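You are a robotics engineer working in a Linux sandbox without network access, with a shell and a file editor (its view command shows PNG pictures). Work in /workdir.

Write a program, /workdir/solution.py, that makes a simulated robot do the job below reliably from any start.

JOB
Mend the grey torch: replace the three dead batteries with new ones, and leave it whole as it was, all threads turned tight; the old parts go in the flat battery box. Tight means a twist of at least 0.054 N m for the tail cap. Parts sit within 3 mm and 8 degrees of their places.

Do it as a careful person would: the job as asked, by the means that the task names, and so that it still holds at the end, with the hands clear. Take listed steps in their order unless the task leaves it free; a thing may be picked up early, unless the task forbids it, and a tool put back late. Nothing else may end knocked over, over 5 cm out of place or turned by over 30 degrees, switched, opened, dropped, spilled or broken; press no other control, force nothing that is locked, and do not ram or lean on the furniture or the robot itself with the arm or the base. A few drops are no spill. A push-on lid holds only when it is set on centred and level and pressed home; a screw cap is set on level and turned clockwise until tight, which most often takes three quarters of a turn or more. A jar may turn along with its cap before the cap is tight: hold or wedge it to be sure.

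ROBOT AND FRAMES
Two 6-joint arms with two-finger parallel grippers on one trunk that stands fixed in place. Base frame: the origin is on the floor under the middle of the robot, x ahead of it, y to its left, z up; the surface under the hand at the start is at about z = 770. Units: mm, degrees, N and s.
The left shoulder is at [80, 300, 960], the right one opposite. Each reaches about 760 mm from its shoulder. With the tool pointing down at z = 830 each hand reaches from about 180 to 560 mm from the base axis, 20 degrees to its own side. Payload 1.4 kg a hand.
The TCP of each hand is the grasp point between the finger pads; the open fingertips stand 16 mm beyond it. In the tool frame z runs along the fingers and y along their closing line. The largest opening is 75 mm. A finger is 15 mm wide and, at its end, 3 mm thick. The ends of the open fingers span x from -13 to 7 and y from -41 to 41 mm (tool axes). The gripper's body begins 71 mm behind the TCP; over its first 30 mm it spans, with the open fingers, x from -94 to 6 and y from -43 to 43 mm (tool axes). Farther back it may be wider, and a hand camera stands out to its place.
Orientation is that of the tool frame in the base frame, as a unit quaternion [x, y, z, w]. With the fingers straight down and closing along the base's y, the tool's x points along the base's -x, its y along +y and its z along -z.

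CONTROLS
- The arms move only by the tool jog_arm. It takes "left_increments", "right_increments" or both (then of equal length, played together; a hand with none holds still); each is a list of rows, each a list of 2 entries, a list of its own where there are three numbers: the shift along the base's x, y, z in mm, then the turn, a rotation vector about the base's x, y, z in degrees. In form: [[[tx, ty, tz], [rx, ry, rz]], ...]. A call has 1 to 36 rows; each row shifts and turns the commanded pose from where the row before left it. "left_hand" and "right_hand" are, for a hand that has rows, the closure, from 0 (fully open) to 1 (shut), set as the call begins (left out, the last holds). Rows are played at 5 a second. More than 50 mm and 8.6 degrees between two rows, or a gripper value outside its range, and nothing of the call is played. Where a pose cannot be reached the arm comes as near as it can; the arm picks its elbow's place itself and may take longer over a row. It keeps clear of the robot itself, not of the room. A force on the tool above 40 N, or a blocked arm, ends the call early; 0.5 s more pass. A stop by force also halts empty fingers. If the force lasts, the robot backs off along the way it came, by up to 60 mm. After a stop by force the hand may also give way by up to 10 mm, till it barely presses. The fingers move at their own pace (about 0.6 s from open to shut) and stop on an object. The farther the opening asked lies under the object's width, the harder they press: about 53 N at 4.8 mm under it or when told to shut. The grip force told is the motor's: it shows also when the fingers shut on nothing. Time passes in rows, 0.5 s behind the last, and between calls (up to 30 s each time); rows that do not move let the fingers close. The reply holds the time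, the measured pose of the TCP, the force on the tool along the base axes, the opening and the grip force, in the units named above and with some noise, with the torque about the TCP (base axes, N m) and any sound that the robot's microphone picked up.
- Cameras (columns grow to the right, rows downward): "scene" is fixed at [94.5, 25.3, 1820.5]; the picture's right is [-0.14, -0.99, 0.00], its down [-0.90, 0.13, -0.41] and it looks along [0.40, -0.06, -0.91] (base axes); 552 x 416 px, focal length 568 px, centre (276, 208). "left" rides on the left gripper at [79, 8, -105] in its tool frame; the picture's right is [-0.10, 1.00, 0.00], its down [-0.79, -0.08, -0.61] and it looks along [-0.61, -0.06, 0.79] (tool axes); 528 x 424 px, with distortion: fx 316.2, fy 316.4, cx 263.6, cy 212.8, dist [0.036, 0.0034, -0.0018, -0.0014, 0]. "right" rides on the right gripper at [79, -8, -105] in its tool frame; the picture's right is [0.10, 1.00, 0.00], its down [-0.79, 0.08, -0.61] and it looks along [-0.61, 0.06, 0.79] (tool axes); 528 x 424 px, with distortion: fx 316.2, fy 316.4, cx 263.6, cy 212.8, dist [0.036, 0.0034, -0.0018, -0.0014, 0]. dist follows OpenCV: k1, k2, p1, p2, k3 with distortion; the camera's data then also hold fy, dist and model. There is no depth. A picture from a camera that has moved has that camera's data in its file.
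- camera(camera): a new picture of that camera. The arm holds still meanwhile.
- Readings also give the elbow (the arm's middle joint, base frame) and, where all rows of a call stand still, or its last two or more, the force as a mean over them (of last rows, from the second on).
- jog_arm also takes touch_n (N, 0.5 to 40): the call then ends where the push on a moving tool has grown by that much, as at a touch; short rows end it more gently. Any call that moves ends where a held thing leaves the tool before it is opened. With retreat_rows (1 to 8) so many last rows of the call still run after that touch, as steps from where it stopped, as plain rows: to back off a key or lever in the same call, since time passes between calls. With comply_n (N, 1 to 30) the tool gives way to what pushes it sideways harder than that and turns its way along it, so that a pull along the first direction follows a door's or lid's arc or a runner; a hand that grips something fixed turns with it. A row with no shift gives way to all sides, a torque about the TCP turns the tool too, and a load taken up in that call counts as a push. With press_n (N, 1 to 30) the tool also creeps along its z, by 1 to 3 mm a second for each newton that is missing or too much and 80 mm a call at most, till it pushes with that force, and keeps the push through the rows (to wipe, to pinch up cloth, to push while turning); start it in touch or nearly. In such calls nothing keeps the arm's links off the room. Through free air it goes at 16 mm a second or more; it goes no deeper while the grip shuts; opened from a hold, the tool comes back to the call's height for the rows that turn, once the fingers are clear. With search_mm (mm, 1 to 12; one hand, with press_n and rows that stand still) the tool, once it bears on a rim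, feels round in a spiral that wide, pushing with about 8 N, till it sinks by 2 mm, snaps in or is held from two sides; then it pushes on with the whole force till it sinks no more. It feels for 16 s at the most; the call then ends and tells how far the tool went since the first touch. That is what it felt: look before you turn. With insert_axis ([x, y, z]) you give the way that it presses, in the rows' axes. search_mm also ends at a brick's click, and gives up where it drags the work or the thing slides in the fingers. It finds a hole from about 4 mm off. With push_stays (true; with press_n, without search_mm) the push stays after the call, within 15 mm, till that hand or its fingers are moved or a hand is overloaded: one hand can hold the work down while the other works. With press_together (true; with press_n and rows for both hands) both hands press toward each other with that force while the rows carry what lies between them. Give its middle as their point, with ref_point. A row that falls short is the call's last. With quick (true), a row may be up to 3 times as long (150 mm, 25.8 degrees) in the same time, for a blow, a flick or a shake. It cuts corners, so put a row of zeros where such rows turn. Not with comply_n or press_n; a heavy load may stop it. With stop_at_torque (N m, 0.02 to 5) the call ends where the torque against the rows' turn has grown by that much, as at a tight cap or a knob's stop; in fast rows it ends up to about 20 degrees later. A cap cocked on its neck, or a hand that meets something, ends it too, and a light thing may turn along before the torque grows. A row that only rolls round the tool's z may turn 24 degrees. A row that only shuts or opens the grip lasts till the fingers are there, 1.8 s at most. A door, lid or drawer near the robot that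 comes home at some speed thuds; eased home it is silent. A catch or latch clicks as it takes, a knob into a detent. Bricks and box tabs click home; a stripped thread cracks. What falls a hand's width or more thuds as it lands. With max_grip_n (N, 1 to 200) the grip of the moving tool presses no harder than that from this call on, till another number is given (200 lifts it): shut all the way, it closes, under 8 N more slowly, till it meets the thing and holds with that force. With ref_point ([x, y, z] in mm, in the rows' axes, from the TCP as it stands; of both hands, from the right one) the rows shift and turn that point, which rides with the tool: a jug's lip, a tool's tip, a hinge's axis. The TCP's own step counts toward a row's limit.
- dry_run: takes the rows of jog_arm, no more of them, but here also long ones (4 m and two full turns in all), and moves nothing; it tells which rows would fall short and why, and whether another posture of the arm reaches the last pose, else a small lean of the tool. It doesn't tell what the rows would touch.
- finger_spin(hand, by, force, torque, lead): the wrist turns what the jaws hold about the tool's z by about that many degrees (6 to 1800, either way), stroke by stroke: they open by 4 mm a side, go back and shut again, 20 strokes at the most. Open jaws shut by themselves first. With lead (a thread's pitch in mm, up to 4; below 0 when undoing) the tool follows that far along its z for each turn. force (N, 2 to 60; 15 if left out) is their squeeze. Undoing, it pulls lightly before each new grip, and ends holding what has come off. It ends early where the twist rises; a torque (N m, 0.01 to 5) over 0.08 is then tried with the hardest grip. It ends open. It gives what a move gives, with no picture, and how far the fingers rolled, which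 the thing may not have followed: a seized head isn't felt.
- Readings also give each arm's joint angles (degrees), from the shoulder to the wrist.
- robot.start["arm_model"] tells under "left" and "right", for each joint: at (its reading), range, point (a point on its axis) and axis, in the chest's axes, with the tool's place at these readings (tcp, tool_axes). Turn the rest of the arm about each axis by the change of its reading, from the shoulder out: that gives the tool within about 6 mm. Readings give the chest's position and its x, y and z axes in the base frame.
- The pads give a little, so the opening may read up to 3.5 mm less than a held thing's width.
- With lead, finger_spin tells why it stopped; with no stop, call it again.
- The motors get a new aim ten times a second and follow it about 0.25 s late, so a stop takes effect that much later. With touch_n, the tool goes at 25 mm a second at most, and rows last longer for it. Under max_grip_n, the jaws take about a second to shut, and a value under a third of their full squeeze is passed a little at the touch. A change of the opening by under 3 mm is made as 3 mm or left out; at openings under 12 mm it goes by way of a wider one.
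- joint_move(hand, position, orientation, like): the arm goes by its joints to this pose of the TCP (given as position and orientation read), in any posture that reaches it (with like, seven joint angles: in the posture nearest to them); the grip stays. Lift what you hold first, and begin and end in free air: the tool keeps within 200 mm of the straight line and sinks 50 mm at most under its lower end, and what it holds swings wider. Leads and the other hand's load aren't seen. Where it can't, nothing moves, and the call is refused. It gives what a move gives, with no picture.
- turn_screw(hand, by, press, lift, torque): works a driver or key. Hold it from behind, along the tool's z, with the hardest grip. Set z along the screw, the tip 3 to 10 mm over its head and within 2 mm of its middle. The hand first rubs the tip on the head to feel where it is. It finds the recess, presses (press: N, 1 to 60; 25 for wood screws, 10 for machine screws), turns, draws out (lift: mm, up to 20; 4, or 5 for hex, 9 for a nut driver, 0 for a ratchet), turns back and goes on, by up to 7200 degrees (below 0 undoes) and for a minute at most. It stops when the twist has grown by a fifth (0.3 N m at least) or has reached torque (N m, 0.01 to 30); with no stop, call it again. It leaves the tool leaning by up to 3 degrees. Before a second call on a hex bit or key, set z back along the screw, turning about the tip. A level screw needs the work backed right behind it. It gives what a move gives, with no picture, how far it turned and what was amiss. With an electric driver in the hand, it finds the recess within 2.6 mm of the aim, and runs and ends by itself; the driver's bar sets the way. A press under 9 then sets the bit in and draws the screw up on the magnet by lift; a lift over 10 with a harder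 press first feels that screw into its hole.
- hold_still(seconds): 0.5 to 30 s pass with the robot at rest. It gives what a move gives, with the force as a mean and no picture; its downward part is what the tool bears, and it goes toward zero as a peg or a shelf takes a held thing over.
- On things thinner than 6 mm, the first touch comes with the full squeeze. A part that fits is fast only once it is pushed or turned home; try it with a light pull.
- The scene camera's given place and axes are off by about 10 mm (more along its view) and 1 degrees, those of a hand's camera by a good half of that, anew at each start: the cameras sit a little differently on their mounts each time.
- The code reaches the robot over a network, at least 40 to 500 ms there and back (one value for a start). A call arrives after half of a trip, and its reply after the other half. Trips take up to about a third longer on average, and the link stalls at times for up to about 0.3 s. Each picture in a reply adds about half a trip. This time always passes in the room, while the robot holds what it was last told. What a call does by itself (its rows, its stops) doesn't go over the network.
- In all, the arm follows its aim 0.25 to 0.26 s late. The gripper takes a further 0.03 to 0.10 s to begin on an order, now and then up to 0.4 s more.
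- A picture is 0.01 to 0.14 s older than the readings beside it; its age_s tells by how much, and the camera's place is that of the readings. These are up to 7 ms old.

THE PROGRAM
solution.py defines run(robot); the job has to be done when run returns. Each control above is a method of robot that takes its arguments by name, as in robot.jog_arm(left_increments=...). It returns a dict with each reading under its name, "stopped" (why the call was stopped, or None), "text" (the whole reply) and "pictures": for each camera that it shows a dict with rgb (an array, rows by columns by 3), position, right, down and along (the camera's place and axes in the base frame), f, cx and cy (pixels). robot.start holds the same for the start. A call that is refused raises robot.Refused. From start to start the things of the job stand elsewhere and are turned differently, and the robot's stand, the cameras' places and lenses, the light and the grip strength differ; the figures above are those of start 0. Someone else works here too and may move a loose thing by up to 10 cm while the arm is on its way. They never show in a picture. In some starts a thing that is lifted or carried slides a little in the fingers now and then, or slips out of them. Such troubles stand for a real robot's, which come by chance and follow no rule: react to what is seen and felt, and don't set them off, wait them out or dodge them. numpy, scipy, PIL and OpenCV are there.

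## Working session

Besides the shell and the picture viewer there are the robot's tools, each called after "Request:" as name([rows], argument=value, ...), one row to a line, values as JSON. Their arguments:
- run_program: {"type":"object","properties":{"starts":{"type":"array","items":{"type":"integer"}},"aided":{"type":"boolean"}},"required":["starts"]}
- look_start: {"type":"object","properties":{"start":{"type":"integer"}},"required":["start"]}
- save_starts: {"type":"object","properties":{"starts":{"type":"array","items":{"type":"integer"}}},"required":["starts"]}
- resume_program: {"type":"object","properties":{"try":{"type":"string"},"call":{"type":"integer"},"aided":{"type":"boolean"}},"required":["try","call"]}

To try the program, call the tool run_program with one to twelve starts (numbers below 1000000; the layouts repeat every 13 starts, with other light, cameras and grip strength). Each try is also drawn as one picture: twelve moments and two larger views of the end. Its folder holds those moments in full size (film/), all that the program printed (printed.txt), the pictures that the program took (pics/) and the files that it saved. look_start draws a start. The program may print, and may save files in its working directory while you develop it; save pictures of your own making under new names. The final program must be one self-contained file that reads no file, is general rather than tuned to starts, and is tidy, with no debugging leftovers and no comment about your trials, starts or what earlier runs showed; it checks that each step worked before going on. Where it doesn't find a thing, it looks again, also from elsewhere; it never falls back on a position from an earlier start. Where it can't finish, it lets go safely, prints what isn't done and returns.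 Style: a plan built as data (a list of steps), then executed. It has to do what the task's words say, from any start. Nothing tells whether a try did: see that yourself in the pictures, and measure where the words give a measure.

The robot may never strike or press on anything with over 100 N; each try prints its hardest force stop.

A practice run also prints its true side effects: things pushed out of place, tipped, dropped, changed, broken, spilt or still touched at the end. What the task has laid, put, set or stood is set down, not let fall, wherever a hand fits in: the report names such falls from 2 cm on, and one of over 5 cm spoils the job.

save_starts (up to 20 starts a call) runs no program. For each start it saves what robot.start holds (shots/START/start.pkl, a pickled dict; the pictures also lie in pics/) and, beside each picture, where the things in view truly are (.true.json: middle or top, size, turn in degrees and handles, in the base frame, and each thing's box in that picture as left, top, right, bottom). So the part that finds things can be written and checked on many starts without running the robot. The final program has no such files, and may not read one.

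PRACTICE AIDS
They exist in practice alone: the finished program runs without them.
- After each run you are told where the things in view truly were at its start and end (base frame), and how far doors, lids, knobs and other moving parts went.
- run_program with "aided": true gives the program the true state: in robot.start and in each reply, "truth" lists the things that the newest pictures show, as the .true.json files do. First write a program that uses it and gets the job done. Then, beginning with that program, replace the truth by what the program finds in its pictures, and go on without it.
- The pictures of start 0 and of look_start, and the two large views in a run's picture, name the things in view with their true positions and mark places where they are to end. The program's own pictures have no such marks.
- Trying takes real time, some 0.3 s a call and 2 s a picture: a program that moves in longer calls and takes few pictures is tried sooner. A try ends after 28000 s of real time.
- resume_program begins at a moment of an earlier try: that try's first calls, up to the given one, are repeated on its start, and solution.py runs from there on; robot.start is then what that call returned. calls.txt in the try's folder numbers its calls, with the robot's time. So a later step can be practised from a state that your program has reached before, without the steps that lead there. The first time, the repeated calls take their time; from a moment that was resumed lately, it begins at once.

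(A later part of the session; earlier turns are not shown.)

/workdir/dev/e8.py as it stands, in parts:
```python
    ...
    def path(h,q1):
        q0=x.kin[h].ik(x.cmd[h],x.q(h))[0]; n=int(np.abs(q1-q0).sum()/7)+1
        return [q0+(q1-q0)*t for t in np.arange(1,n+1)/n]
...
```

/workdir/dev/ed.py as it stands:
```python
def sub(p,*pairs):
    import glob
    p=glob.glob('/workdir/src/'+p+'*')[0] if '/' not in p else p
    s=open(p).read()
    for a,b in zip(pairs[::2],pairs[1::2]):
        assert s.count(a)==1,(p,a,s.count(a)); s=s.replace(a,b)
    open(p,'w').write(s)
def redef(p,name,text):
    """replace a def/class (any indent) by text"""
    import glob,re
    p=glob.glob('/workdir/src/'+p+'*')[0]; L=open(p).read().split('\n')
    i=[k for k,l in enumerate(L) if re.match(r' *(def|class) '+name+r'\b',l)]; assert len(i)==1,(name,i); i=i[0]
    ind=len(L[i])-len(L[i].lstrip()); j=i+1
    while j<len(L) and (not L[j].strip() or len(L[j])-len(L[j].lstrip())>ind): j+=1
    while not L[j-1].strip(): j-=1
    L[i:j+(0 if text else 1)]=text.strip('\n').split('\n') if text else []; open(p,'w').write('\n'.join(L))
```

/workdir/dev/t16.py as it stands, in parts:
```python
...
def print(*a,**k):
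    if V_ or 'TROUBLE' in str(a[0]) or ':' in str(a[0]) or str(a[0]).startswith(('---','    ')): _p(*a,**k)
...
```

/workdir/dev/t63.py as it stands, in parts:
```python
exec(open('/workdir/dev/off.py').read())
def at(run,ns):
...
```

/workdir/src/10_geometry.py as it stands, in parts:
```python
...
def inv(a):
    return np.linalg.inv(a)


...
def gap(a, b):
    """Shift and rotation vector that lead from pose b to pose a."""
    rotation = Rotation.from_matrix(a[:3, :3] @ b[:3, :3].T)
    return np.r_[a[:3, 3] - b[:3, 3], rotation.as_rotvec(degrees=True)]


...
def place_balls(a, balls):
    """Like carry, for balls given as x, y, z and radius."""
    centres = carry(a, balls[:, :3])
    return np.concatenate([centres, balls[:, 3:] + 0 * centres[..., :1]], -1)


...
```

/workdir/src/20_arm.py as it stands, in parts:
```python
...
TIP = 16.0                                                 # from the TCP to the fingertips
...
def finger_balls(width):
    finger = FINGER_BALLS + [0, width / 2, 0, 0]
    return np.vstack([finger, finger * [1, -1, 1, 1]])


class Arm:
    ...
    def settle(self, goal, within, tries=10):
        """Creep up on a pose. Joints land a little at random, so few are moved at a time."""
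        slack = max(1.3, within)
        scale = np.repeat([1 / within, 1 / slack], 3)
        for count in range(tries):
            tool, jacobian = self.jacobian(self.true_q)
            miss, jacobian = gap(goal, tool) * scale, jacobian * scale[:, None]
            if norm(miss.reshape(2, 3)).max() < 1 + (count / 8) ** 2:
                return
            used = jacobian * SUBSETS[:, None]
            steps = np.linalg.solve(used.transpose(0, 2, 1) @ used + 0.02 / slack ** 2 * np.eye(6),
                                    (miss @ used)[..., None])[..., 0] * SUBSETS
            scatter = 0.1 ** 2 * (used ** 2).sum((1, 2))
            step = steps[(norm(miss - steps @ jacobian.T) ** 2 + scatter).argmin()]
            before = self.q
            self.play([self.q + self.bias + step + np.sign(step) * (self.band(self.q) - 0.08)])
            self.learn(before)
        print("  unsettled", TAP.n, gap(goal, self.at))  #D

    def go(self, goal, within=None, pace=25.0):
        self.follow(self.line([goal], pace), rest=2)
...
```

```bash
cd /workdir && cat src/64_handling.py
```

```text
    # -- finding things

    def look_at(self, arm, target, way, distance):
        """A picture of a place, taken as nearly along a given way as may be."""
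        def eye(across, along, roll, far):
            gaze = np.stack([across, along, -np.ones_like(roll)], -1)
            return back(frame(target, gaze, heading(roll)), far) @ inv(GAZE)

        def lay_out(*values):
            tool = eye(*values)
            height = carry(tool, TIP * EZ)[:, 2] - self.room.top
            return (angle((tool @ GAZE)[:, :3, 2], way) / 8 + np.abs(values[3] - distance) / 50
                    + shortfall(height, distance - 170, distance - 165)), [{arm: tool}]

        goal = eye(*self.choose([(-1, 1.5), (-1.2, 1.2), (-150, 150), (distance, distance + 90)],
                                lay_out, None, None, "look"))
        self.make_way(arm.other, goal, back(goal, -80))
        self.travel(arm, goal)
        return arm.look()

    def scan(self, arm, target, distance=310):
        """Pictures of a part of the table from three sides."""
        if arm.load is None and arm.width < 70:
            arm.jaws(75)
        target = np.r_[target[:2], self.room.top]
        outward = azimuth(target - arm.pivots[0])
        return [self.look_at(arm, target, heading(outward + side, -68), distance)
                for side in (-85, 0, 85)]

    def fit_resting(self, thing, guess, views, spread=4.0):
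        upright = abs(guess[2, 2]) > 0.7
        about = frame(guess[:3, 3], EZ, guess[:3, 0 if upright else 2])
        turns = [0.3, 0.3, 0] if upright else [0, 1, spread]
        return fit_shape(thing.shape, guess, [spread, spread, 1.5] + turns, views, about)

    def spot(self, thing, views):
        """Search pictures for a resting thing, and note its place if it is there."""
        allowed = (MAP[..., 0] > self.room.edge) & self.room.before_card(MAP)
        for each in self.things:
            if each is not thing and each.holder is None:
                allowed &= norm((MAP - each.at[:3, 3])[..., :2]) > 9
        shape, top, guesses = thing.shape, self.room.top, []
        length = shape.high - shape.low
        if shape in (TORCH_SHAPE, CAP_SHAPE):
            guesses = [(back(where, shape.high), match) for where, match
                       in sightings(views, power_symbol, (9, 9), top + length, allowed, 3)]
        for where, match in sightings(views, thing.likeness, (length, 2 * shape.radius),
                                      top + shape.radius, allowed, 2):
            guesses += [(back(frame(where[:3, 3], way * where[:3, 0], EZ),
                              (shape.low + shape.high) / 2), match) for way in (1, -1)]
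        fits = [self.fit_resting(thing, guess, views) for guess, match in guesses if match > 0.2]
        print("  spot", thing.name, [round(float(m), 2) for _, m in guesses], [(w[:3, 3].round(), round(float(s), 2)) for w, s in fits])  #D
        axis = EZ if thing.at is None else thing.at[:3, 2]
        where, strength = max(fits, key=lambda fit: fit[1] + 0.1 * fit[0][:3, 2] @ axis,
                              default=(None, 0))
        if strength > FOUND:
            thing.seen_at(where)
        return strength > FOUND

    def find(self, thing):
        """Look for a resting thing where it was last, and then all over the table."""
        places = [] if thing.at is None else [thing.at[:2, 3]]
        for place in places + [(380, 200), (400, 20), (400, -160), (400, 370)]:
            arm = max(self.arms, key=lambda arm: arm.sign * place[1] + 200 * (arm.load is None))
            if self.spot(thing, self.scan(arm, place)):
                thing.doubt = 360
                return
        raise Lost(thing)

    def fit_held(self, thing, guess, views):
        lengthwise = np.abs(thing.grip[:3, 2])
        own = views[0].side == thing.holder.side
        shifts = np.hypot([2, 1, 1.5] if own else 2.5, 3.5 * lengthwise * (1 - EY))
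        turns = [1, 3, 1] * (1 - lengthwise)
        return fit_shape(thing.shape, guess, np.r_[shifts, turns], views, back(thing.holder.at, -8))

    def measure(self, thing, view, needed=True):
        """Correct a thing's pose from a picture in which it should be about where expected."""
        if thing.holder is None:
            fit, guess, least = self.fit_resting, thing.at, FOUND
        else:
            fit, guess, least = self.fit_held, thing.holder.at @ thing.squared(), FOUND / 2
        turned, doubt, shift = 0, 0, np.zeros(3)
        if thing.shape.fins:
            turned, doubt, shift = fit_turn(thing.shape, guess, np.hypot(thing.doubt, 5), view)
        where, strength = fit(thing, moved(guess, shift) @ twirl(turned), [view])
        print("  measure", TAP.n, view.side[0], thing.name, gap(where, thing.at).round(1), round(float(strength), 2), *([f"turn {turned:.0f}+-{doubt:.0f} err", TAP.phase(where)] if doubt else []))  #D
        if strength > least:
            thing.seen_at(where)
            thing.doubt = doubt
            if thing.holder is not None:
                own = thing.holder.side == view.side
                thing.grip = thing.sighted if own else thing.grip @ twirl(turned)
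        elif needed:
            raise Lost(thing)
        return strength > least

    def measure_both(self, *points):
        """Find how a point of the left hand's load stands to one of the right hand's load.
        Each camera counts for little along its own line of sight. Returns the last picture."""
        def places():
            return np.array([carry(arm.load.at, point) for arm, point in zip(self.arms, points)])

        spans, weights = [np.subtract(*places())], [np.eye(3) / 4 ** 2]
        for view in self.left.look(), self.right.look():
            if all([self.measure(arm.load, view, needed=False) for arm in self.arms]):
                rays = unit(places() - view.camera[:3, 3])
                spans.append(np.subtract(*places()))
                weights.append(inv(0.6 ** 2 * np.eye(3) + 3 ** 2 * rays.T @ rays))
        span = inv(sum(weights)) @ sum(map(np.dot, weights, spans))
        work = self.right.load
        print("  both", *[(s @ work.at[:3, :3]).round(1) for s in spans + [span]])  #D
        work.seen_at(moved(work.at, np.subtract(*places()) - span))
        return view

    # -- taking and leaving things

    def close_in(self, arm, thing, goal, within, distances=(55, 30, 0)):
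        """Bring the open fingers around a thing by sight; goal() is the pose for that.
        Returns the last picture."""
        self.travel(arm, back(goal(), distances[0]))
        self.measure(thing, arm.look())
        for here, there in zip(distances, distances[1:]):
            arm.settle(back(goal(), here), 6 if there else 4)
            arm.go(back(goal(), there), 3, pace=10)
            view = arm.look()
            self.measure(thing, view)
        arm.settle(goal(), within)
        return view

    def grip(self, arm, thing, grasp):
        if abs(arm.jaws(0, grasp.force) - grasp.width) > 3:
            print("  grip", arm.width)  #D
            arm.jaws(grasp.opening)
            arm.back_off(40)
            raise Trouble(f"the {arm.side} hand got no proper hold of the {thing.name}")
        print("  grip", TAP.n, thing.name, arm.width)  #D
        thing.grasp = grasp

    def tips_above_table(self, tool, width):
        tips = grid([-6, 5], [-width / 2 - 3, width / 2 + 3], [TIP])
        return shortfall(carry(tool, tips)[..., 2].min(-1) - self.room.top, 0, 2)

    def pick(self, arm, thing, grasp, cost=no_cost):
        """Lift a resting thing. cost(where, tool) tells which grips are to be preferred."""
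        def lay_out(swivel, share):
            tool = aim(thing.at, grasp.grip(share), swivel)
            return (cost(thing.at, tool) + angle((tool + tool @ GAZE)[:, :3, 2], -EZ) / 40
                    + self.tips_above_table(tool, grasp.opening),
                    [{arm: each} for each in (tool, back(tool, 55), raised(tool, 40))])

        swivel, share = self.choose([(-180, 180), (0, 1)], lay_out, grasp.opening, [thing],
                                    f"pick up the {thing.name}")

        def goal():
            return aim(thing.at, grasp.grip(share), swivel)

        self.make_way(arm.other, goal(), back(goal(), 70))
        arm.jaws(grasp.opening)
        self.close_in(arm, thing, goal, grasp.within)
        self.grip(arm, thing, grasp)
        thing.pass_to(arm)
        arm.go(raised(arm.at, 40), pace=6)

    def put_down(self, arm, cost=no_cost):
        """Set an arm's load, if any, on bare table. cost(where) tells which spots are best."""
        def lay_out(x, y, rise, bearing, swivel, share):
            where = placed(x, y, height, bearing, 90 * upright)
            tool = aim(raised(where, np.maximum(rise, 0)), thing.grip, swivel)
            later = aim(where, thing.usual.grip(share), swivel * upright)
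            return (cost(where) + self.crowding(thing, where) + 5 * np.abs(tool[:, 2, 1])
                    + self.tips_above_table(raised(tool, 2), arm.width + 12) + np.maximum(rise, 0),
                    [{arm: each} for each in (tool, back(tool, 55), raised(tool, 40))]
                    + [{thing.taker: later}, {thing.taker: back(later, 55)}])

        thing = arm.load
        if thing is None:
            return
        upright = thing.usual in UPRIGHT and bool(thing.grip[2, 2] < -0.3)
        height = self.room.top + (-thing.shape.low if upright else thing.shape.radius)
        x, y, rise, bearing, swivel, _ = self.choose(
            [(self.room.edge, 520), (-220, 420), (-20, 10), (-180, 180),
             (-180, 180) if upright else (-12, 12), (0, 1)],
            lay_out, thing.usual.opening, [thing], f"set down the {thing.name}")
        where = placed(x, y, height + max(rise, 0), bearing, 90 * upright)
        self.set_down(arm, aim(where, thing.grip, swivel))

    def crowding(self, thing, where):
        """A cost for leaving a thing near others, or where it may roll off the table."""
        balls = place_balls(where, thing.shape.balls)
        gaps = [(self.room.leeway(balls[..., :3]) - balls[..., 3]).min(-1)]
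        gaps += [ball_gap(balls, place_balls(each.at, each.shape.balls)) - 8
                 for each in self.things if each is not thing and each.holder is None]
        brink = np.maximum(self.room.edge + 110 - where[:, 0, 3], 0) / 60
        return shortfall(np.min(gaps, 0), 8, 40) + brink + np.abs(where[:, 1, 2])

    def set_down(self, arm, goal):
        """Lower the load to the tool pose goal. The fingers first fence it in till it is still."""
        thing = arm.load
        self.make_way(arm.other, goal, back(goal, 70))
        self.travel(arm, raised(goal, 35))
        where = goal @ thing.grip
        self.check_grip(arm)
        goal = where @ inv(thing.grip)
        arm.go(raised(goal, 5), 1.5, pace=8)
        arm.settle(raised(goal, 0.5), 0.8, tries=5)
        thing.pass_to(None)
        width = arm.width
        arm.jaws(width + 5)
        arm.play([], 6)
        arm.jaws(min(width + 16, 75))
        arm.back_off(50)
        self.measure(thing, arm.look())

    def check_grip(self, arm):
        """Look how the load lies in the fingers."""
        self.measure(arm.load, arm.look(), needed=False)

    def meet(self, thing, poses, what, cost=no_cost, slope=(-70, 70), tilts=(0,)):
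        """Take a held thing to where the other hand can work on it, also after some tilts.

        poses(where, swivel, share) lists the poses that this hand has to take if the thing is
        at where. swivel and share are free to choose; the best ones are returned."""
        def holding(x, y, z, bearing, elevation, swivel, tilt=0):
            return aim(placed(x, y, z, bearing, elevation + tilt), thing.grip, swivel)

        def lay_out(*values):
            tools = [holding(*values[:6], tilt) for tilt in tilts]
            moments = [{arm: tool, arm.other: other} for tool in tools
                       for other in poses(tool @ thing.grip, *values[6:])]
            (tool, other), where = moments[0].values(), tools[0] @ thing.grip
            moments += [{arm: each[arm], arm.other: back(each[arm.other], 55)}
                        for each in (moments[0], moments[len(moments) // len(tilts) - 1])]
            backhanded = 6 * np.maximum(arm.other.sign * other[:, 1, 2], 0)
            return (self.room.peril(where[:, :3, 3]) + backhanded + cost(where, other),
                    moments + [{arm: back(tool, 45)}])

        arm = thing.holder
        values = self.choose(
            [(max(self.room.edge, 220), 440), (-120, 140), (850, 1000), (-180, 180), slope,
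             (-100, 100), (-180, 180), (0, 1)], lay_out, 45, [each.load for each in self.arms], what)
        tool = holding(*values[:6])
        self.make_way(arm.other, tool)
        self.travel(arm, tool)
        arm.settle(tool, 2)
        self.check_grip(arm)
        return values[6:]

    def hand_over(self, thing, grasp, cost=no_cost):
        def poses(where, swivel, share):
            return [aim(where, grasp.grip(share), swivel)]

        giver, taker = thing.holder, thing.holder.other
        choice = self.meet(thing, poses, f"hand over the {thing.name}", cost)
        taker.jaws(grasp.opening)
        self.close_in(taker, thing, lambda: poses(thing.at, *choice)[0], grasp.within)
        self.grip(taker, thing, grasp)
        thing.pass_to(taker)
        self.let_go(giver)

    def let_go(self, arm):
        """Leave a thing to the other hand."""
        self.relax()
        arm.jaws(min(arm.width + 20, 75))
        arm.back_off(45)

    def bring_near(self, thing, arm):
        """Lift a thing in whatever way it allows, and set it down where it is easy to take."""
        def cost(where, tool):
            return 6 * (inv(tool) @ where)[:, 2, 2] * (usual in UPRIGHT)

        shape, usual = thing.shape, thing.usual
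        anyhow = Grasp((shape.low + shape.high) / 2, TIP - shape.radius / 2, [(-180, 180)],
                       usual.opening, usual.width, usual.force)
        for helper in arm, arm.other:
            self.put_down(helper)
            with suppress(OutOfReach):
                self.pick(helper, thing, anyhow, cost)
                return self.put_down(helper)

    def hold(self, arm, thing, grasp, cost=no_cost):
        """See to it that an arm has a thing in a certain grasp."""
        if arm.load is thing and thing.grasp is grasp:
            return
        self.put_down(arm)
        if thing.holder is not None:
            return self.hand_over(thing, grasp, cost)
        try:
            self.pick(arm, thing, grasp, cost)
        except OutOfReach:
            self.bring_near(thing, arm)
            raise

    def recover(self, trouble):
        """Part the hands, and look for what has slipped from them or is not where it was."""
        if self.room is None:
            return
        if isinstance(trouble, Lost) and trouble.thing.holder is None:
            self.missing.add(trouble.thing)
        self.left.held_width = self.right.held_width = 0
        self.relax()
        for arm in self.arms:
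            if arm.load is not None and arm.width < 4:
                self.missing.add(arm.load)
                arm.load.pass_to(None)
        for arm in sorted(self.arms, key=lambda arm: arm.load is not None):
            if arm.load is None:
                arm.jaws(min(arm.width + 6, 75))
            if self.clearance({arm: arm.true_q[None], arm.other: arm.other.true_q}) < 12:
                if arm.load is not None and arm.other.load is None:
                    arm.go(raised(arm.at, 40), pace=8)
                else:
                    arm.back_off(45)
        for arm in self.arms:
            if arm.load is not None and arm.width < arm.load.grasp.width - 5:
                self.put_down(arm)
            arm.held_width = arm.width
        for thing in list(self.missing):
            self.find(thing)
            self.missing.remove(thing)
```

```bash
cd /workdir && cat src/70_job.py src/80_plan.py
```

```text
# ---------------------------------------------------------------- the steps of the job

STROKE = 160                               # degrees by which one grip turns the cap
ON_CAP = back(BY_CAP.grip(0), MOUTH)       # the torch's pose in the hand that turns its cap
WORK_SIDE = heading(0, 22)                 # where the slot in work faces, in the right tool
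TIGHT = 0.14                               # N m of twist, well over the 0.054 that are asked
TIPPING = -44                              # degrees by which the torch is tilted to empty it
# By how much the carrier stands out of the torch when it can be gripped, and when it is clear.
HALF_OUT, CLEAR = 31, 58
# The way of a part into the torch's mouth, as offset, height and tilt: one edge dips in first
# and finds the wall, and then the part is set straight under a light push.
ENTERING = [(2.5, 16, 18), (2.5, 6, 18), (2.5, -3, 18), (-2, -6, 18), (-1, -10, 0)]
# The same by feel, for the cap and for a cell's plus end. Each stage gives the push toward the
# wall and inward, how far behind the leading edge it bears, the slide and the tilt.
CAPPING = [(0, 5, 0, 0, 16), (0, 11, 0, 0, 16), (3, 5, 0, 2, 16), (5, 5, 0, 2, 16),
           (6, 5, 0, 2, 16), (3, 6, 0, 0, 10), (3, 6, 0, 0, 5), (2, 6, 0, 0, 0), (0, 6, 0, 0, 0)]
SEATING = [(0, 4, 0, 0, 20), (3, 5, 0, 2, 20), (5, 5, 0, 2, 20), (7, 5, 0, 2, 20),
           (4, 7, 0, 0, 13), (3, 8, 5, 0, 7), (1, 18, 22, 0, 4), (0, 27, 26, 0, 0)]
# Where the dead cells go in the box, clear of the heap in its middle: x, y and bearing.
BERTHS = [(-30, -6, -73), (17.5, 23.5, -3), (32.5, -6, -85)]


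def standing_out(torch, distance):
    """The pose of a carrier that stands out of the torch's mouth."""
    return back(torch, CARRIER_END - MOUTH - distance)


def dipped(site, place, dip):
    """A pose near a site, with its x axis tilted inward."""
    return site @ pose(place, turn(dip * EY))


def off_slot(carrier, tool):
    """A cost for coming at the carrier other than straight at a slot."""
    return (wrap(azimuth(-(inv(carrier) @ tool)[:, :3, 2]), 120) / 10) ** 2


class Job(Body):
    """The right hand holds the work, and the left one works on it."""

    def __init__(self, robot):
        super().__init__(robot)
        left, right = self.arms
        self.torch = Thing("torch", TORCH_SHAPE, olive, right, BY_BARREL)
        self.cap = Thing("tail cap", CAP_SHAPE, olive, left, BY_CAP)
        self.paints = ["red"] * 3              # of the cells in the carrier's slots
        self.carrier = Thing("carrier", carrier_shape(self.paints), bright_red, left, BY_WAIST)
        self.dead = [Thing("dead cell", DEAD_SHAPE, bright_red, right, grasp)
                     for grasp in (BY_NEAR_END, BY_NEAR_END, BY_FAR_END)]
        self.fresh = [Thing("new cell", RACKED_SHAPE, white, left, BY_MIDDLE) for _ in SLOTS]
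        self.seats = [twirl(slot) @ pose(SEAT * EX) for slot in SLOTS]
        self.torch_place = None                # where it stood,
        self.torch_grip = BY_TAIL.grip(0.5)    # and how it was lifted

    def take_stock(self):
        self.map_room()
        views = self.scan(self.right, [420, -60]) + self.scan(self.left, [380, 220])
        self.spot_cells(views[3:])
        if not self.spot(self.torch, views):
            self.find(self.torch)
        self.things, self.torch_place = [self.torch, *self.fresh], self.torch.at

    def spot_cells(self, views):
        """Note which holes of the stand hold the new cells that have not been taken yet."""
        if not self.room.find_stand(views):
            raise Trouble("the stand with the new cells is not in sight")
        fits = [fit_shape(FILLED_HOLE, pose(hole), [3, 3, 1.5, 0, 0, 0], views)
                for hole in carry(self.room.stand, grid([-45, 0, 45], [-18, 18], [6]))]
        print("  cells", [(w[:3, 3].round(), round(float(s), 2)) for w, s in fits])  #D
        racked = [cell for cell in self.fresh if cell.shape is RACKED_SHAPE]
        fits = sorted(fits, key=lambda fit: -fit[1])[:len(racked)]
        places = sorted((where for where, strength in fits if strength > FOUND), key=lambda a: a[1, 3])
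        for cell in racked[::-1]:
            if places:
                cell.place = places.pop()
            elif cell.holder is None and cell.grasp is not None:
                cell.shape = FRESH_SHAPE
            else:
                raise Trouble("a new cell is not in the stand")

    def find(self, thing):
        if thing.shape is RACKED_SHAPE:
            self.spot_cells(self.scan(self.left, self.room.stand[:3, 3]))
        if thing.shape is not RACKED_SHAPE:
            super().find(thing)

    def take_torch(self):
        torch = self.torch
        if torch.holder is None and torch.at[2, 2] > 0.7:
            self.pick(self.left, torch, BY_TAIL)
            self.torch_place, self.torch_grip = torch.place, torch.grip
        self.hold(self.right, torch, BY_BARREL)

    def present_tail(self):
        """Hold the torch so that the left hand can turn about its axis. Returns that hand's
        pose as a function of its turn."""
        turns = grid([0, -0.5, -0.25, 0.25, 0.5]) * STROKE
        swivel, _ = self.meet(self.torch, lambda where, swivel, _: aim(where, ON_CAP, swivel + turns),
                              "turn the cap", slope=(30, 70))
        return lambda turned=0: aim(self.torch.at, ON_CAP, swivel + turned)

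    def strokes(self, way):
        """Take grip after grip on the cap, and yield the path of a stroke for each.
        way is 1 to undo it and -1 to do it up."""
        self.take_torch()
        left, hand_pose = self.left, self.present_tail()
        turns = way * np.linspace(-STROKE / 2, STROKE / 2, 25)
        left.jaws(BY_CAP.opening)
        self.close_in(left, self.torch, lambda: hand_pose(turns[0]), 0.8, (55, 20))
        for _ in range(14):
            self.grip(left, self.cap, BY_CAP)
            yield left.solve(hand_pose(turns[1:]))
            left.jaws(BY_CAP.opening)
            left.follow(left.solve(hand_pose(turns[-2::-1])), 2)
            self.measure(self.torch, left.look())
            left.settle(hand_pose(turns[0]), 1)
        raise Trouble("the tail cap turns without end")

    def comes_free(self, forces):
        """Pull the left hand straight back from the work, harder and harder, till it gives."""
        def distance():
            return carry(inv(left.at), work.at[:3, 3])[2]

        left, work, commands = self.left, self.right.load, [arm.command for arm in self.arms]
        before = distance()
        for force in forces:
            self.press(-force * left.at[:3, 2], carry(left.at, TIP * EZ))
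            print("  pull", TAP.n, force, round(distance() - before, 1), left.width)  #D
            if distance() - before > 7 + force / 2:
                self.relax()
                left.back_off(25)
                return True
        left.play(commands[:1], 2, commands[1:])
        return False

    def unscrew_cap(self):
        left = self.left
        for path in self.strokes(1):
            left.follow(path, 2)
            if self.comes_free((5, 9)):
                break
        self.torch.shape, self.torch.spills = BODY_SHAPE, True
        self.cap.place = left.at @ BY_CAP.grip(0)
        self.cap.pass_to(left)
        self.things.append(self.cap)
        left.back_off(30)

    def park_cap(self):
        self.put_down(self.left, lambda where: -where[:, 1, 3] / 200)

    def take_out_carrier(self):
        """Let the carrier slide half out, against the left hand's shut fingers, and take it."""
        def waist(where, swivel, out):
            return aim(standing_out(where, out), BY_WAIST.grip(0), swivel)

        left, torch, carrier = self.left, self.torch, self.carrier
        self.put_down(left)
        self.hold(self.right, torch, BY_BARREL)
        swivel, _ = self.meet(
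            torch, lambda where, swivel, _: [waist(where, swivel, out) for out in (CLEAR, HALF_OUT)],
            "take out the carrier", slope=(3, 6), tilts=(0, TIPPING))
        left.jaws(BY_WAIST.opening)
        self.close_in(left, torch, lambda: waist(torch.at, swivel, CLEAR), 1)
        left.jaws(6)
        self.tilt_together(torch.at, TIPPING)
        left.jaws(BY_WAIST.opening)
        self.measure(torch, left.look())
        left.go(waist(torch.at, swivel, HALF_OUT), 1, pace=6)
        left.look()  #D
        self.grip(left, carrier, BY_WAIST)
        carrier.place = left.at @ BY_WAIST.grip(0)
        carrier.pass_to(left)
        self.things.append(carrier)
        left.go(waist(torch.at, swivel, CLEAR + 15), pace=4)
        torch.spills = False
        self.check_grip(left)

    # -- the cells

    def present_slot(self, paint):
        """Hold the carrier by its ends, with a slot that has such a cell to the work side."""
        def askew(grip):
            return np.array([angle((grip @ self.seats[slot])[..., :3, 0], WORK_SIDE)
                             for slot in slots])

        def cost(where, tool):
            return (askew(inv(tool) @ where).min(0) / 15) ** 2

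        slots = [slot for slot, each in enumerate(self.paints) if each == paint]
        for _ in range(4):
            if self.carrier.holder is None:
                self.hold(self.left, self.carrier, BY_WAIST)
            self.hold(self.right, self.carrier, BY_ENDS, cost)
            self.check_grip(self.right)
            print("  askew", askew(self.carrier.grip))  #D
            if askew(self.carrier.grip).min() < (21 if paint else 30):
                return slots[askew(self.carrier.grip).argmin()]
            self.hold(self.left, self.carrier, BY_WAIST, off_slot)
        raise Trouble("the carrier does not turn the right way")

    def note_slot(self, slot, paint):
        self.paints[slot] = paint
        self.carrier.shape = carrier_shape(self.paints)

    def slot_down(self, slot):
        """A cost for holding the carrier so that a loose cell would roll out of a slot."""
        def cost(where, _):
            up, aside, _ = (where @ self.seats[slot])[:, 2, :3].T
            return 10 * np.maximum(0.2 + 0.55 * np.abs(aside) - up, 0)

        return cost

    def push(self, force):
        """Press the left fingertips straight ahead, against the work."""
        self.press(force * self.left.at[:3, 2], carry(self.left.at, TIP * EZ))

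    def pull_cell(self, cell):
        def poses(where, _, share):
            return [where @ seat @ inv(facing(FROM_SLOT.grip(share)))]

        left, carrier, slot = self.left, self.carrier, self.present_slot("red")
        seat = self.seats[slot]
        choice = self.meet(carrier, poses, "pull a cell", self.slot_down(slot))
        left.jaws(FROM_SLOT.opening + 12)
        view = self.close_in(left, carrier, lambda: back(poses(carrier.at, *choice)[0], 9), 1, (45, 0))
        if plus_end(carrier.at @ seat, view) < 0:
            self.seats[slot] = seat @ END_OVER_END
        left.jaws(FROM_SLOT.opening)
        left.go(poses(carrier.at, *choice)[0], 1, pace=3)
        self.right.look()  #D
        self.push(4)
        self.grip(left, cell, FROM_SLOT)
        self.right.look()  #D
        grip = inv(left.at) @ carrier.at @ self.seats[slot]
        if not self.comes_free((7, 10, 13, 16, 20, 25)):
            raise Trouble("a dead cell sticks in the carrier")
        cell.place = left.at @ grip
        cell.pass_to(left)
        self.note_slot(slot, None)
        self.things.append(cell)
        self.check_grip(left)

    def fetch_cell(self, cell):
        if cell.shape is RACKED_SHAPE:
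            self.pick(self.left, cell, BY_TOP)
            cell.shape = FRESH_SHAPE
        self.put_down(self.left)

    def lean_along(self, path, force, point):
        """Move the left hand while a point in its frame keeps pushing on the work."""
        left = self.left
        left.play([command + left.strain(q, force, carry(left.forward(q), point))
                   for command, q in zip(left.leading(path), path)], 2)

    def feel_in(self, site, edge, stages):
        """Work an edge of the left hand's load, a pose in its tool, into a site, a pose on the
        right hand's load. Their z axes point outward, and their x axes to the wall."""
        left, work = self.left, self.right.load
        for aside, inward, behind, slide, dip in stages:
            force, point = (work.at @ site)[:3, :3] @ [aside, 0, -inward], carry(edge, -behind * EX)
            self.press(force, carry(left.at, point), 2)
            place = (inv(work.at @ site) @ left.at @ edge)[:3, 3] + slide * EX
            goal = dipped(work.at @ site, place, dip) @ inv(edge)
            self.lean_along(left.line([goal], 1.5), force, point)
            print("  feel", TAP.n, aside, inward, gap(inv(work.at @ site) @ left.at @ edge, np.eye(4)).round(1), norm(left.force).round(), norm(self.right.force).round())  #D
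            if stages is SEATING and inward != 5 or aside == 7: self.right.look()  #D

    def stands_proud(self, slot, expected):
        """By how much each end of a new cell stands out of its seat; infinite if it is not seen."""
        view = self.right.look()
        self.measure(self.carrier, view)
        seat = self.carrier.at @ self.seats[slot]
        where, _ = fit_shape(FRESH_SHAPE, seat @ pose([expected, 0, SPRUNG]),
                             [3, 0.5, 1.5, 0.5, 6, 0], [view], seat)
        print("  proud", TAP.n, carry(inv(seat) @ where, [-20 * EZ, 20 * EZ]).ravel().round(1), round(_, 2), [t["now"] for t in TAP.things if "contact spring" in t["name"]])  #D
        side = azimuth(carry(inv(where), view.camera[:3, 3])) * 0.7
        if plus_end(where, view, side) < 0.08:
            return np.full(2, np.inf)
        return carry(inv(seat) @ where, [-20 * EZ, 20 * EZ])[:, 0]

    def seat_cell(self, cell):
        """Dip a cell's plus end into the slot, slide it up to the contact, and press the other
        end down the spring. The fingers let go only when the spring holds it."""
        def poses(where, *_):
            return [dipped(where @ site, place, dip) @ inv(facing(cell.grip) @ PLUS_FACE)
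                    for place, dip in (([-5, 0, 15], 20), ([-5, 0, 3], 20), ([0, 0, 0], 0))]

        left, carrier, slot = self.left, self.carrier, self.present_slot(None)
        site = back(self.seats[slot], -SPRUNG) @ PLUS_FACE
        self.hold(left, cell, BY_MIDDLE)
        self.check_grip(left)
        self.meet(carrier, poses, "put in a cell", self.slot_down(slot))
        self.close_in(left, carrier, lambda: poses(carrier.at)[0], 2, (35, 0))
        if plus_end(cell.at, self.measure_both(PLUS_FACE[:3, 3], site[:3, 3])) < -0.2:
            cell.grip = cell.sighted = cell.grip @ END_OVER_END
            self.put_down(left)
            raise Trouble("a new cell lay the other way round")
        for tool, within in zip(poses(carrier.at), (1.2, 0.8)):
            left.go(tool, within, pace=3)
        self.right.look(), left.look()  #D
        for stages in SEATING, [(4, 10, 0, 0, 8), (0, 32, 26, 0, 0)]:
            self.feel_in(site, facing(cell.grip) @ PLUS_FACE, stages)
            self.relax()
            if self.stands_proud(slot, 2).max() < 3:
                break
        else:
            self.comes_free((5, 10, 16))
            raise Trouble("a new cell does not go into its slot")
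        cell.pass_to(None)
        self.things.remove(cell)
        self.note_slot(slot, "white")
        self.press_home(slot)

    def press_home(self, slot):
        """Let go of a cell in its slot, and press on it with the shut fingers."""
        left, right, along = self.left, self.right, 0
        above = back(inv(right.at) @ left.at, 9)
        left.jaws(FROM_SLOT.opening)
        left.back_off(14)
        left.jaws(4)
        for force in 18, 24, 30:
            goal = moved(right.at @ above, along * (self.carrier.at @ self.seats[slot])[:3, 2])
            left.go(back(goal, 3), 0.8, pace=4)
            left.look()  #D
            for share in 0.2, 0.5, 1:
                self.push(share * force)
            self.right.look()  #D
            self.relax()
            left.back_off(16)
            minus, plus = self.stands_proud(slot, 0)
            if max(minus, plus) < 1.5:
                return
            along = 14 if plus > minus else -5

    # -- putting the torch together

    def enter_mouth(self, front, swivel, depth):
        """The left hand's poses that bring its load depth deep into the torch, and those that
        lead there. front is the height on the load's axis of the face that goes in first."""
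        def poses(where, swivel=swivel, _=None):
            grip = self.left.load.grip @ pose(front * EZ)
            mouth = aim(back(where, -MOUTH), grip, swivel) @ grip
            side = twirl(azimuth(grip[2, :3] + 0.2 * grip[0, :3]))
            return [mouth @ side @ pose([-aside, 0, height], turn(dip * EY)) @ inv(grip @ side)
                    for aside, height, dip in ENTERING + [(0, -depth, 0)]]

        return poses

    def sunk(self, front):
        """How deep the front face of the left hand's load is in the torch."""
        print("  sunk", TAP.n, gap(inv(back(self.torch.at, -MOUTH)) @ self.left.load.at @ pose(front * EZ), np.eye(4))[:3], angle(self.torch.at[:3, 2], self.left.load.at[:3, 2]))  #D
        return MOUTH - carry(inv(self.torch.at) @ self.left.load.at, front * EZ)[2]

    def insert_carrier(self):
        left, torch, carrier = self.left, self.torch, self.carrier
        self.hold(left, carrier, BY_WAIST, off_slot)
        self.check_grip(left)
        self.hold(self.right, torch, BY_BARREL)
        swivel, _ = self.meet(torch, self.enter_mouth(-CARRIER_END, 0, 20), "put in the carrier",
                              slope=(35, 60))
        poses = self.enter_mouth(-CARRIER_END, swivel, 20)
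        self.close_in(left, torch, lambda: poses(torch.at)[0], 2, (40, 0))
        self.measure_both(-CARRIER_END * EZ, MOUTH * EZ)
        stages = poses(torch.at)
        left.go(stages[1], 0.8, pace=3)
        left.follow(left.line(stages[2:], 2), 2)
        self.right.look()  #D
        if self.sunk(-CARRIER_END) < 11:
            left.go(stages[0], pace=5)
            raise Trouble("the carrier does not go into the torch")
        carrier.pass_to(None)
        self.things.remove(carrier)
        torch.spills = True
        left.jaws(BY_WAIST.opening)
        left.back_off(45)
        self.right.look(), left.look()  #D


    def start_thread(self):
        """Dip the cap's lip into the mouth, slide it up to the wall, level the cap and turn it,
        all under a push against the carrier's spring."""
        def tool(height):
            return dipped(mouth(), [9, 0, height], 16) @ inv(lip)

        def mouth():
            return frame(carry(torch.at, MOUTH * EZ), torch.at[:3, 2], hand_pose(STROKE / 2)[:3, 0])

        left, torch, cap = self.left, self.torch, self.cap
        self.hold(self.right, torch, BY_BARREL)
        self.hold(left, cap, BY_CAP)
        hand_pose = self.present_tail()
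        self.check_grip(left)
        lip = frame(cap.grip[:3, 3], cap.grip[:3, 2], EX) @ pose(SPIGOT)
        self.close_in(left, torch, lambda: tool(10), 2, (30, 0))
        self.measure_both(SPIGOT * EZ, MOUTH * EZ)
        left.go(tool(5), 1, pace=3)
        left.go(tool(0), pace=3)
        self.feel_in(inv(torch.at) @ mouth(), lip, CAPPING)
        self.right.look(), TAP.rel("tail cap")  #D
        for _ in range(4):
            turns = twirl(np.linspace(0, -STROKE / 4, 8)[1:])
            self.lean_along(left.solve(left.at @ cap.grip @ turns @ inv(cap.grip)),
                            -6 * torch.at[:3, 2], cap.grip[:3, 3])
        self.right.look(), TAP.rel("tail cap")  #D
        if self.comes_free((0, 5, 9)):
            raise Trouble("the thread of the tail cap does not catch")
        cap.pass_to(None)
        self.things.remove(cap)
        torch.shape, torch.spills = TORCH_SHAPE, False
        self.let_go(left)

    def turn_tight(self):
        """Do the cap up till both wrists feel its twist rise. Returns how far it has turned."""
        left, right, twists = self.left, self.right, []
        for path in self.strokes(-1):
            for part in np.split(path, 8):
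                left.follow(part, 2)
                twists.append((right.moment - left.moment) @ left.at[:3, 2] / 2)
                if twists[-1] > min(np.median(twists), 0.15) + TIGHT:
                    print("  twists", np.array(twists))  #D
                    self.let_go(left)
                    return len(twists) * STROKE / 8

    def screw_cap(self):
        just_set_on = self.cap in self.things
        if just_set_on:
            self.start_thread()
        if self.turn_tight() < STROKE and just_set_on:
            self.unscrew_cap()
            raise Trouble("the tail cap sat askew")

    def take_tail(self):
        """Have the left hand hold the torch in the way in which it lifted it."""
        def as_before(where, tool):
            return angle((inv(tool) @ where)[:, :3, 2], self.torch_grip[:3, 2]) / 4

        self.torch.taker, self.torch.usual = self.left, BY_TAIL
        self.hold(self.left, self.torch, BY_TAIL, as_before)
        self.check_grip(self.left)

    def stand_torch(self):
        self.take_tail()
        self.put_down(self.left, lambda where: norm(where[:, :2, 3] - self.torch_place[:2, 3]) / 3)

    # -- clearing away

    def find_box(self):
        places = [] if self.room.box is None else [self.room.box[:2, 3]]
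        for place in places + [(520, -150), (540, -330)]:
            if self.room.find_box(self.scan(self.right, place)):
                return
        raise Trouble("the flat battery box is not in sight")

    def box_cell(self, cell, berth):
        """Lay a dead cell in the box, as low down as the fingers fit in."""
        def lying(height, dip):
            return placed(*berth[:2], height, berth[2], dip)

        def tool(height, dip, swivel):
            grip = cell.grip if cell.grip[0, 2] > 0 else cell.grip @ END_OVER_END
            return self.room.box @ aim(lying(height, dip), grip, swivel)

        def lay_out(height, dip, swivel):
            goal = tool(height, dip, swivel)
            q = right.inverse(goal)
            balls = place_balls(inv(self.room.box) @ goal, finger_balls(10))
            to_heap, to_walls = room_in_box(balls)
            drop = height - HEAP[0][2, 3]
            return ((np.maximum(9 - to_heap, 0) / 4) ** 2 + (np.maximum(2 - to_walls, 0) / 1.5) ** 2
                    + (drop / 12) ** 2 + shortfall(drop - 0.37 * np.abs(dip), 1, 2)
                    + shortfall(right.margin(q), 3, 14)), [{right: raised(goal, 50)}]

        right = self.right
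        self.hold(right, cell, cell.usual)
        self.check_grip(right)
        choice = self.choose([(-32, 0), (-35, 35), (-50, 50)], lay_out, None, None,
                             "reach into the box")
        self.make_way(self.left, raised(tool(*choice), 50))
        self.travel(right, raised(tool(*choice), 50))
        for rise in 20 - choice[0], 12:
            view = right.look()
            self.measure(cell, view, needed=False)
            where, strength = fit_shape(BOX_SHAPE, self.room.box, [4, 4, 1, 0.3, 0.3, 2], [view])
            print("  box", TAP.n, gap(where, self.room.box).round(1), strength)  #D
            if strength < FOUND:
                self.find_box()
                raise Trouble("the flat battery box was not where it should be")
            self.room.box = where
            right.settle(raised(tool(*choice), (right.at - tool(*choice))[2, 3]), rise / 10)
            right.go(raised(tool(*choice), rise), 1.5, pace=4)
        right.go(tool(*choice), 2, pace=3)
        right.look()  #D
        cell.pass_to(None)
        self.things.remove(cell)
        right.jaws(12.7)
        right.go(raised(right.at, 55), pace=5)
        right.look(), TAP.tr("dead battery", "flat battery box")  #D

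    def clear_hands(self):
        for arm in self.arms:
            self.put_down(arm)
            self.travel(arm, arm.forward(HOME))
            arm.jaws(75)


# ---------------------------------------------------------------- the plan

def make_plan(job):
    """The steps: what each is called, what it does and, for those that must not be done
    twice, how to tell that it is done although it ended in trouble."""
    def loose(thing, wanted=True):
        return lambda: (thing in job.things) == wanted

    plan = [("calibrate the arms", job.calibrate, None),
            ("find the torch and the new cells", job.take_stock, None),
            ("take the torch", job.take_torch, None),
            ("unscrew the tail cap", job.unscrew_cap, loose(job.cap)),
            ("set the tail cap aside", job.park_cap, None),
            ("take out the carrier", job.take_out_carrier, loose(job.carrier))]
    for number, (dead, fresh) in enumerate(zip(job.dead, job.fresh), 1):
        plan += [(f"pull out dead cell {number}", partial(job.pull_cell, dead), loose(dead)),
                 (f"lay dead cell {number} aside", partial(job.put_down, job.left), None),
                 (f"fetch new cell {number}", partial(job.fetch_cell, fresh), None),
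                 (f"put in new cell {number}", partial(job.seat_cell, fresh), loose(fresh, False))]
    plan += [("put the carrier back", job.insert_carrier, loose(job.carrier, False)),
             ("screw the tail cap tight", job.screw_cap, None),
             ("free the right hand", job.take_tail, None),
             ("find the flat battery box", job.find_box, None)]
    for number, (dead, berth) in enumerate(zip(job.dead, BERTHS), 1):
        plan += [(f"box dead cell {number}", partial(job.box_cell, dead, berth), loose(dead, False))]
    return plan + [("stand the torch up in its place", job.stand_torch, None),
                   ("take the hands clear", job.clear_hands, None)]


def carry_out(job, name, action, is_done):
    """Try a step again and again, and sort things out in between. Tells whether it worked."""
    trouble = None
    for _ in range(6):
        try:
            if trouble is not None:
                job.recover(trouble)
            if is_done is None or not is_done():
                action()
            mark(name)  #D
            return True
        except Trouble as error:
            trouble = error
            print(f"{name}: {trouble}")
            print("  TROUBLE", TAP.n, [f.name for f in traceback.extract_tb(error.__traceback__)])  #D
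    return False


def run(robot):
    job = Job(robot)
    plan = make_plan(job)
    while plan and carry_out(job, *plan[0]):
        plan.pop(0)
    if plan:
        job.missing.clear()
        carry_out(job, "let go", job.clear_hands, None)
        print("Not done:", "; ".join(name for name, _, _ in plan))
    else:
        print("The torch is mended, and its dead cells are in the flat battery box.")
```

```bash
cd /workdir && grep -n "def in_hand" -A42 src/45_shapes.py; grep -n "def shortfall" -A8 src/10_geometry.py; grep -n "def ball_gap" -A8 src/*.py
```

```text
3:def in_hand(points, width):
4-    """Which points of the tool frame lie within the fingers or the gripper's body."""
5-    x, y, z = np.moveaxis(points, -1, 0)
6-    out = np.abs(y) - width / 2
7-    finger = ((z < TIP + 0.7) & (z > -71) & (x < 6.5) & (x > -75) & (x + 7 > 0.88 * (z - TIP))
8-              & (out > 0) & (out < np.maximum(6.3 - 0.175 * z, 3.5 - 0.41 * z)))
9-    return finger | ((np.abs(z + 85) < 22) & (np.abs(x + 44) < 50) & (np.abs(y) < 45))
10-
11-
12-def in_the_way(points, view, shape):
13-    """Which points lay within the hands at the time of a view, or in loads other than shape."""
14-    hidden = [in_hand(carry(inv(tool), points), width) for tool, width in view.hands]
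15-    hidden += [other.holds(carry(inv(where), points)) for other, where in view.loads
16-               if other is not shape]
17-    return np.any(hidden, 0)
18-
19-
20-def pieces(points, outward, paint):
21-    """An edge cut into pieces of six points, each with its outward way and paint."""
22-    outward = np.broadcast_to(outward, points.shape)
23-    return [(p, o.mean(0), paint) for p, o in zip(points.reshape(-1, 6, 3), outward.reshape(-1, 6, 3))]
24-
25-
26-class Tub:
27-    """The shape of an open box, with its origin in the middle of its top. What lies in it is
28-    given as pairs of a pose and a shape."""
29-
30-    def __init__(self, size, contents):
31-        self.size, self.contents = size, contents
32-
33-    def inset(self, points):
34-        """How far points lie within the inner faces of the walls."""
35-        return (self.size[:2] / 2 - 3 - np.abs(points[..., :2])).min(-1)
36-
37-    def holds(self, points):
38-        inside = (np.abs(self.inset(points) + 1.2) < 0.6) & (points[..., 2] < -0.6)
39-        for where, shape in self.contents:
40-            inside |= shape.holds(carry(inv(where), points))
41-        return inside
42-
43-    def edges(self, eye):
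44-        result = []
45-        for side in range(0, 360, 90):
src/10_geometry.py:129:def ball_gap(some, others):
src/10_geometry.py-130-    """The least distance between two sets of balls."""
src/10_geometry.py-131-    a, b = some[..., :3], others[..., :3].swapaxes(-1, -2)
src/10_geometry.py-132-    squares = (a * a).sum(-1, keepdims=True) + (b * b).sum(-2, keepdims=True) - 2 * a @ b
src/10_geometry.py-133-    return (np.sqrt(np.abs(squares)) - some[..., 3:] - others[..., None, :, 3]).min((-1, -2))
src/10_geometry.py-134-
src/10_geometry.py-135-
```

```bash
cd /workdir && sed -n 100,135p src/10_geometry.py; grep -n "def shortfall" -B1 -A6 src/*.py; cat > /tmp/ed1.py <<'EOF'
import sys
sys.path.insert(0,'/workdir/dev')
from ed import *
redef('45','in_hand','''def to_fingers(points, narrow, wide):
    """About how far points of the tool frame lie from the fingers, at any opening between two."""
    x, y, z = np.moveaxis(points, -1, 0)
    outer = wide / 2 + np.maximum(6.3 - 0.175 * z, 3.5 - 0.41 * z)
    return np.max([z - TIP - 0.7, -71 - z, x - 6.5, -75 - x, 0.66 * (z - TIP) - 0.75 * (x + 7),
                   narrow / 2 - np.abs(y), np.abs(y) - outer], 0)


def finger_gap(*hands):
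    """The room between the fingers of two hands, each given by its pose and two openings."""
    gaps = []
    for (tool, *widths), (other, *others) in hands, hands[::-1]:
        balls = place_balls(inv(other) @ tool, np.vstack([finger_balls(each) for each in widths]))
        gaps.append((to_fingers(balls[..., :3], *others) - balls[..., 3]).min(-1))
    return np.minimum(*gaps)


def in_hand(points, width):
    """Which points of the tool frame lie within the fingers or the gripper's body."""
    in_body = (np.abs(points - [-44, 0, -85]) < [50, 45, 22]).all(-1)
    return in_body | (to_fingers(points, width, width) < 0)
''')
sub('20','''        slack = max(1.3, within)
''','''        slack, learnt = max(1.3, within), (self.bias, self.roughness)
''','''        print("  unsettled", TAP.n, gap(goal, self.at))  #D
''','''        print("  unsettled", TAP.n, gap(goal, self.at))  #D
        self.bias, self.roughness = learnt         # something other than friction holds the arm
''')
EOF
python3 /tmp/ed1.py; head -30 src/45_shapes.py | tail -8; head -20 dev/t63.py
```

```text
def back(a, distance):
    """A pose drawn back along its own z."""
    return a @ pose(np.multiply.outer(distance, -EZ))


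def gap(a, b):
    """Shift and rotation vector that lead from pose b to pose a."""
    rotation = Rotation.from_matrix(a[:3, :3] @ b[:3, :3].T)
    return np.r_[a[:3, 3] - b[:3, 3], rotation.as_rotvec(degrees=True)]


def moved(a, step):
    """Pose a after a shift, or a shift and a rotation vector."""
    step = np.r_[step, 0, 0, 0]
    return pose(a[:3, 3] + step[:3], turn(step[3:6]) @ a[:3, :3])


def grid(*ranges):
    return np.array(list(itertools.product(*ranges)), float)


def place_balls(a, balls):
    """Like carry, for balls given as x, y, z and radius."""
    centres = carry(a, balls[:, :3])
    return np.concatenate([centres, balls[:, 3:] + 0 * centres[..., :1]], -1)


def ball_gap(some, others):
    """The least distance between two sets of balls."""
    a, b = some[..., :3], others[..., :3].swapaxes(-1, -2)
    squares = (a * a).sum(-1, keepdims=True) + (b * b).sum(-2, keepdims=True) - 2 * a @ b
    return (np.sqrt(np.abs(squares)) - some[..., 3:] - others[..., None, :, 3]).min((-1, -2))


src/60_robot.py-14-
src/60_robot.py:15:def shortfall(value, least, ample):
src/60_robot.py-16-    """A cost that is nil for an ample value, and makes one under the least unfit."""
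src/60_robot.py-17-    lack = np.maximum(ample - value, 0) / (ample - least)
src/60_robot.py-18-    return np.where(lack > 1, UNFIT + lack, 3 * lack ** 2)
src/60_robot.py-19-
src/60_robot.py-20-
src/60_robot.py-21-def no_cost(*_):
    return in_body | (to_fingers(points, width, width) < 0)


def in_the_way(points, view, shape):
    """Which points lay within the hands at the time of a view, or in loads other than shape."""
    hidden = [in_hand(carry(inv(tool), points), width) for tool, width in view.hands]
    hidden += [other.holds(carry(inv(where), points)) for other, where in view.loads
               if other is not shape]
exec(open('/workdir/dev/off.py').read())
def at(run,ns):
    L={n:r for n,_,_,r in load(f'/workdir/runs/{run}/log.pkl')}; j=state(run)
    for n in ns:
        for a in j.arms: a.read(L[n]); a.load=None
        B=[np.vstack(a.balls(a.true_q,a.width,None)) for a in j.arms]; D=norm(B[0][:,None,:3]-B[1][:,:3])-B[0][:,3:]-B[1][:,3]; D[29:,29:]=99
        rd=[j.room.distance(b[:,:3])-b[:,3] for b in B]
        print(run,n,j.left.q.round(),j.right.q.round(),'gap',D[:23].min().round(1),np.unravel_index(D[:23].argmin(),D[:23].shape)[:2],D[:,:23].min().round(1),'room',[(int(r.min()),int(r.argmin())) for r in rd],j.left.force,j.right.force)
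if __name__=='__main__': at(sys.argv[1],map(int,sys.argv[2:]))
```

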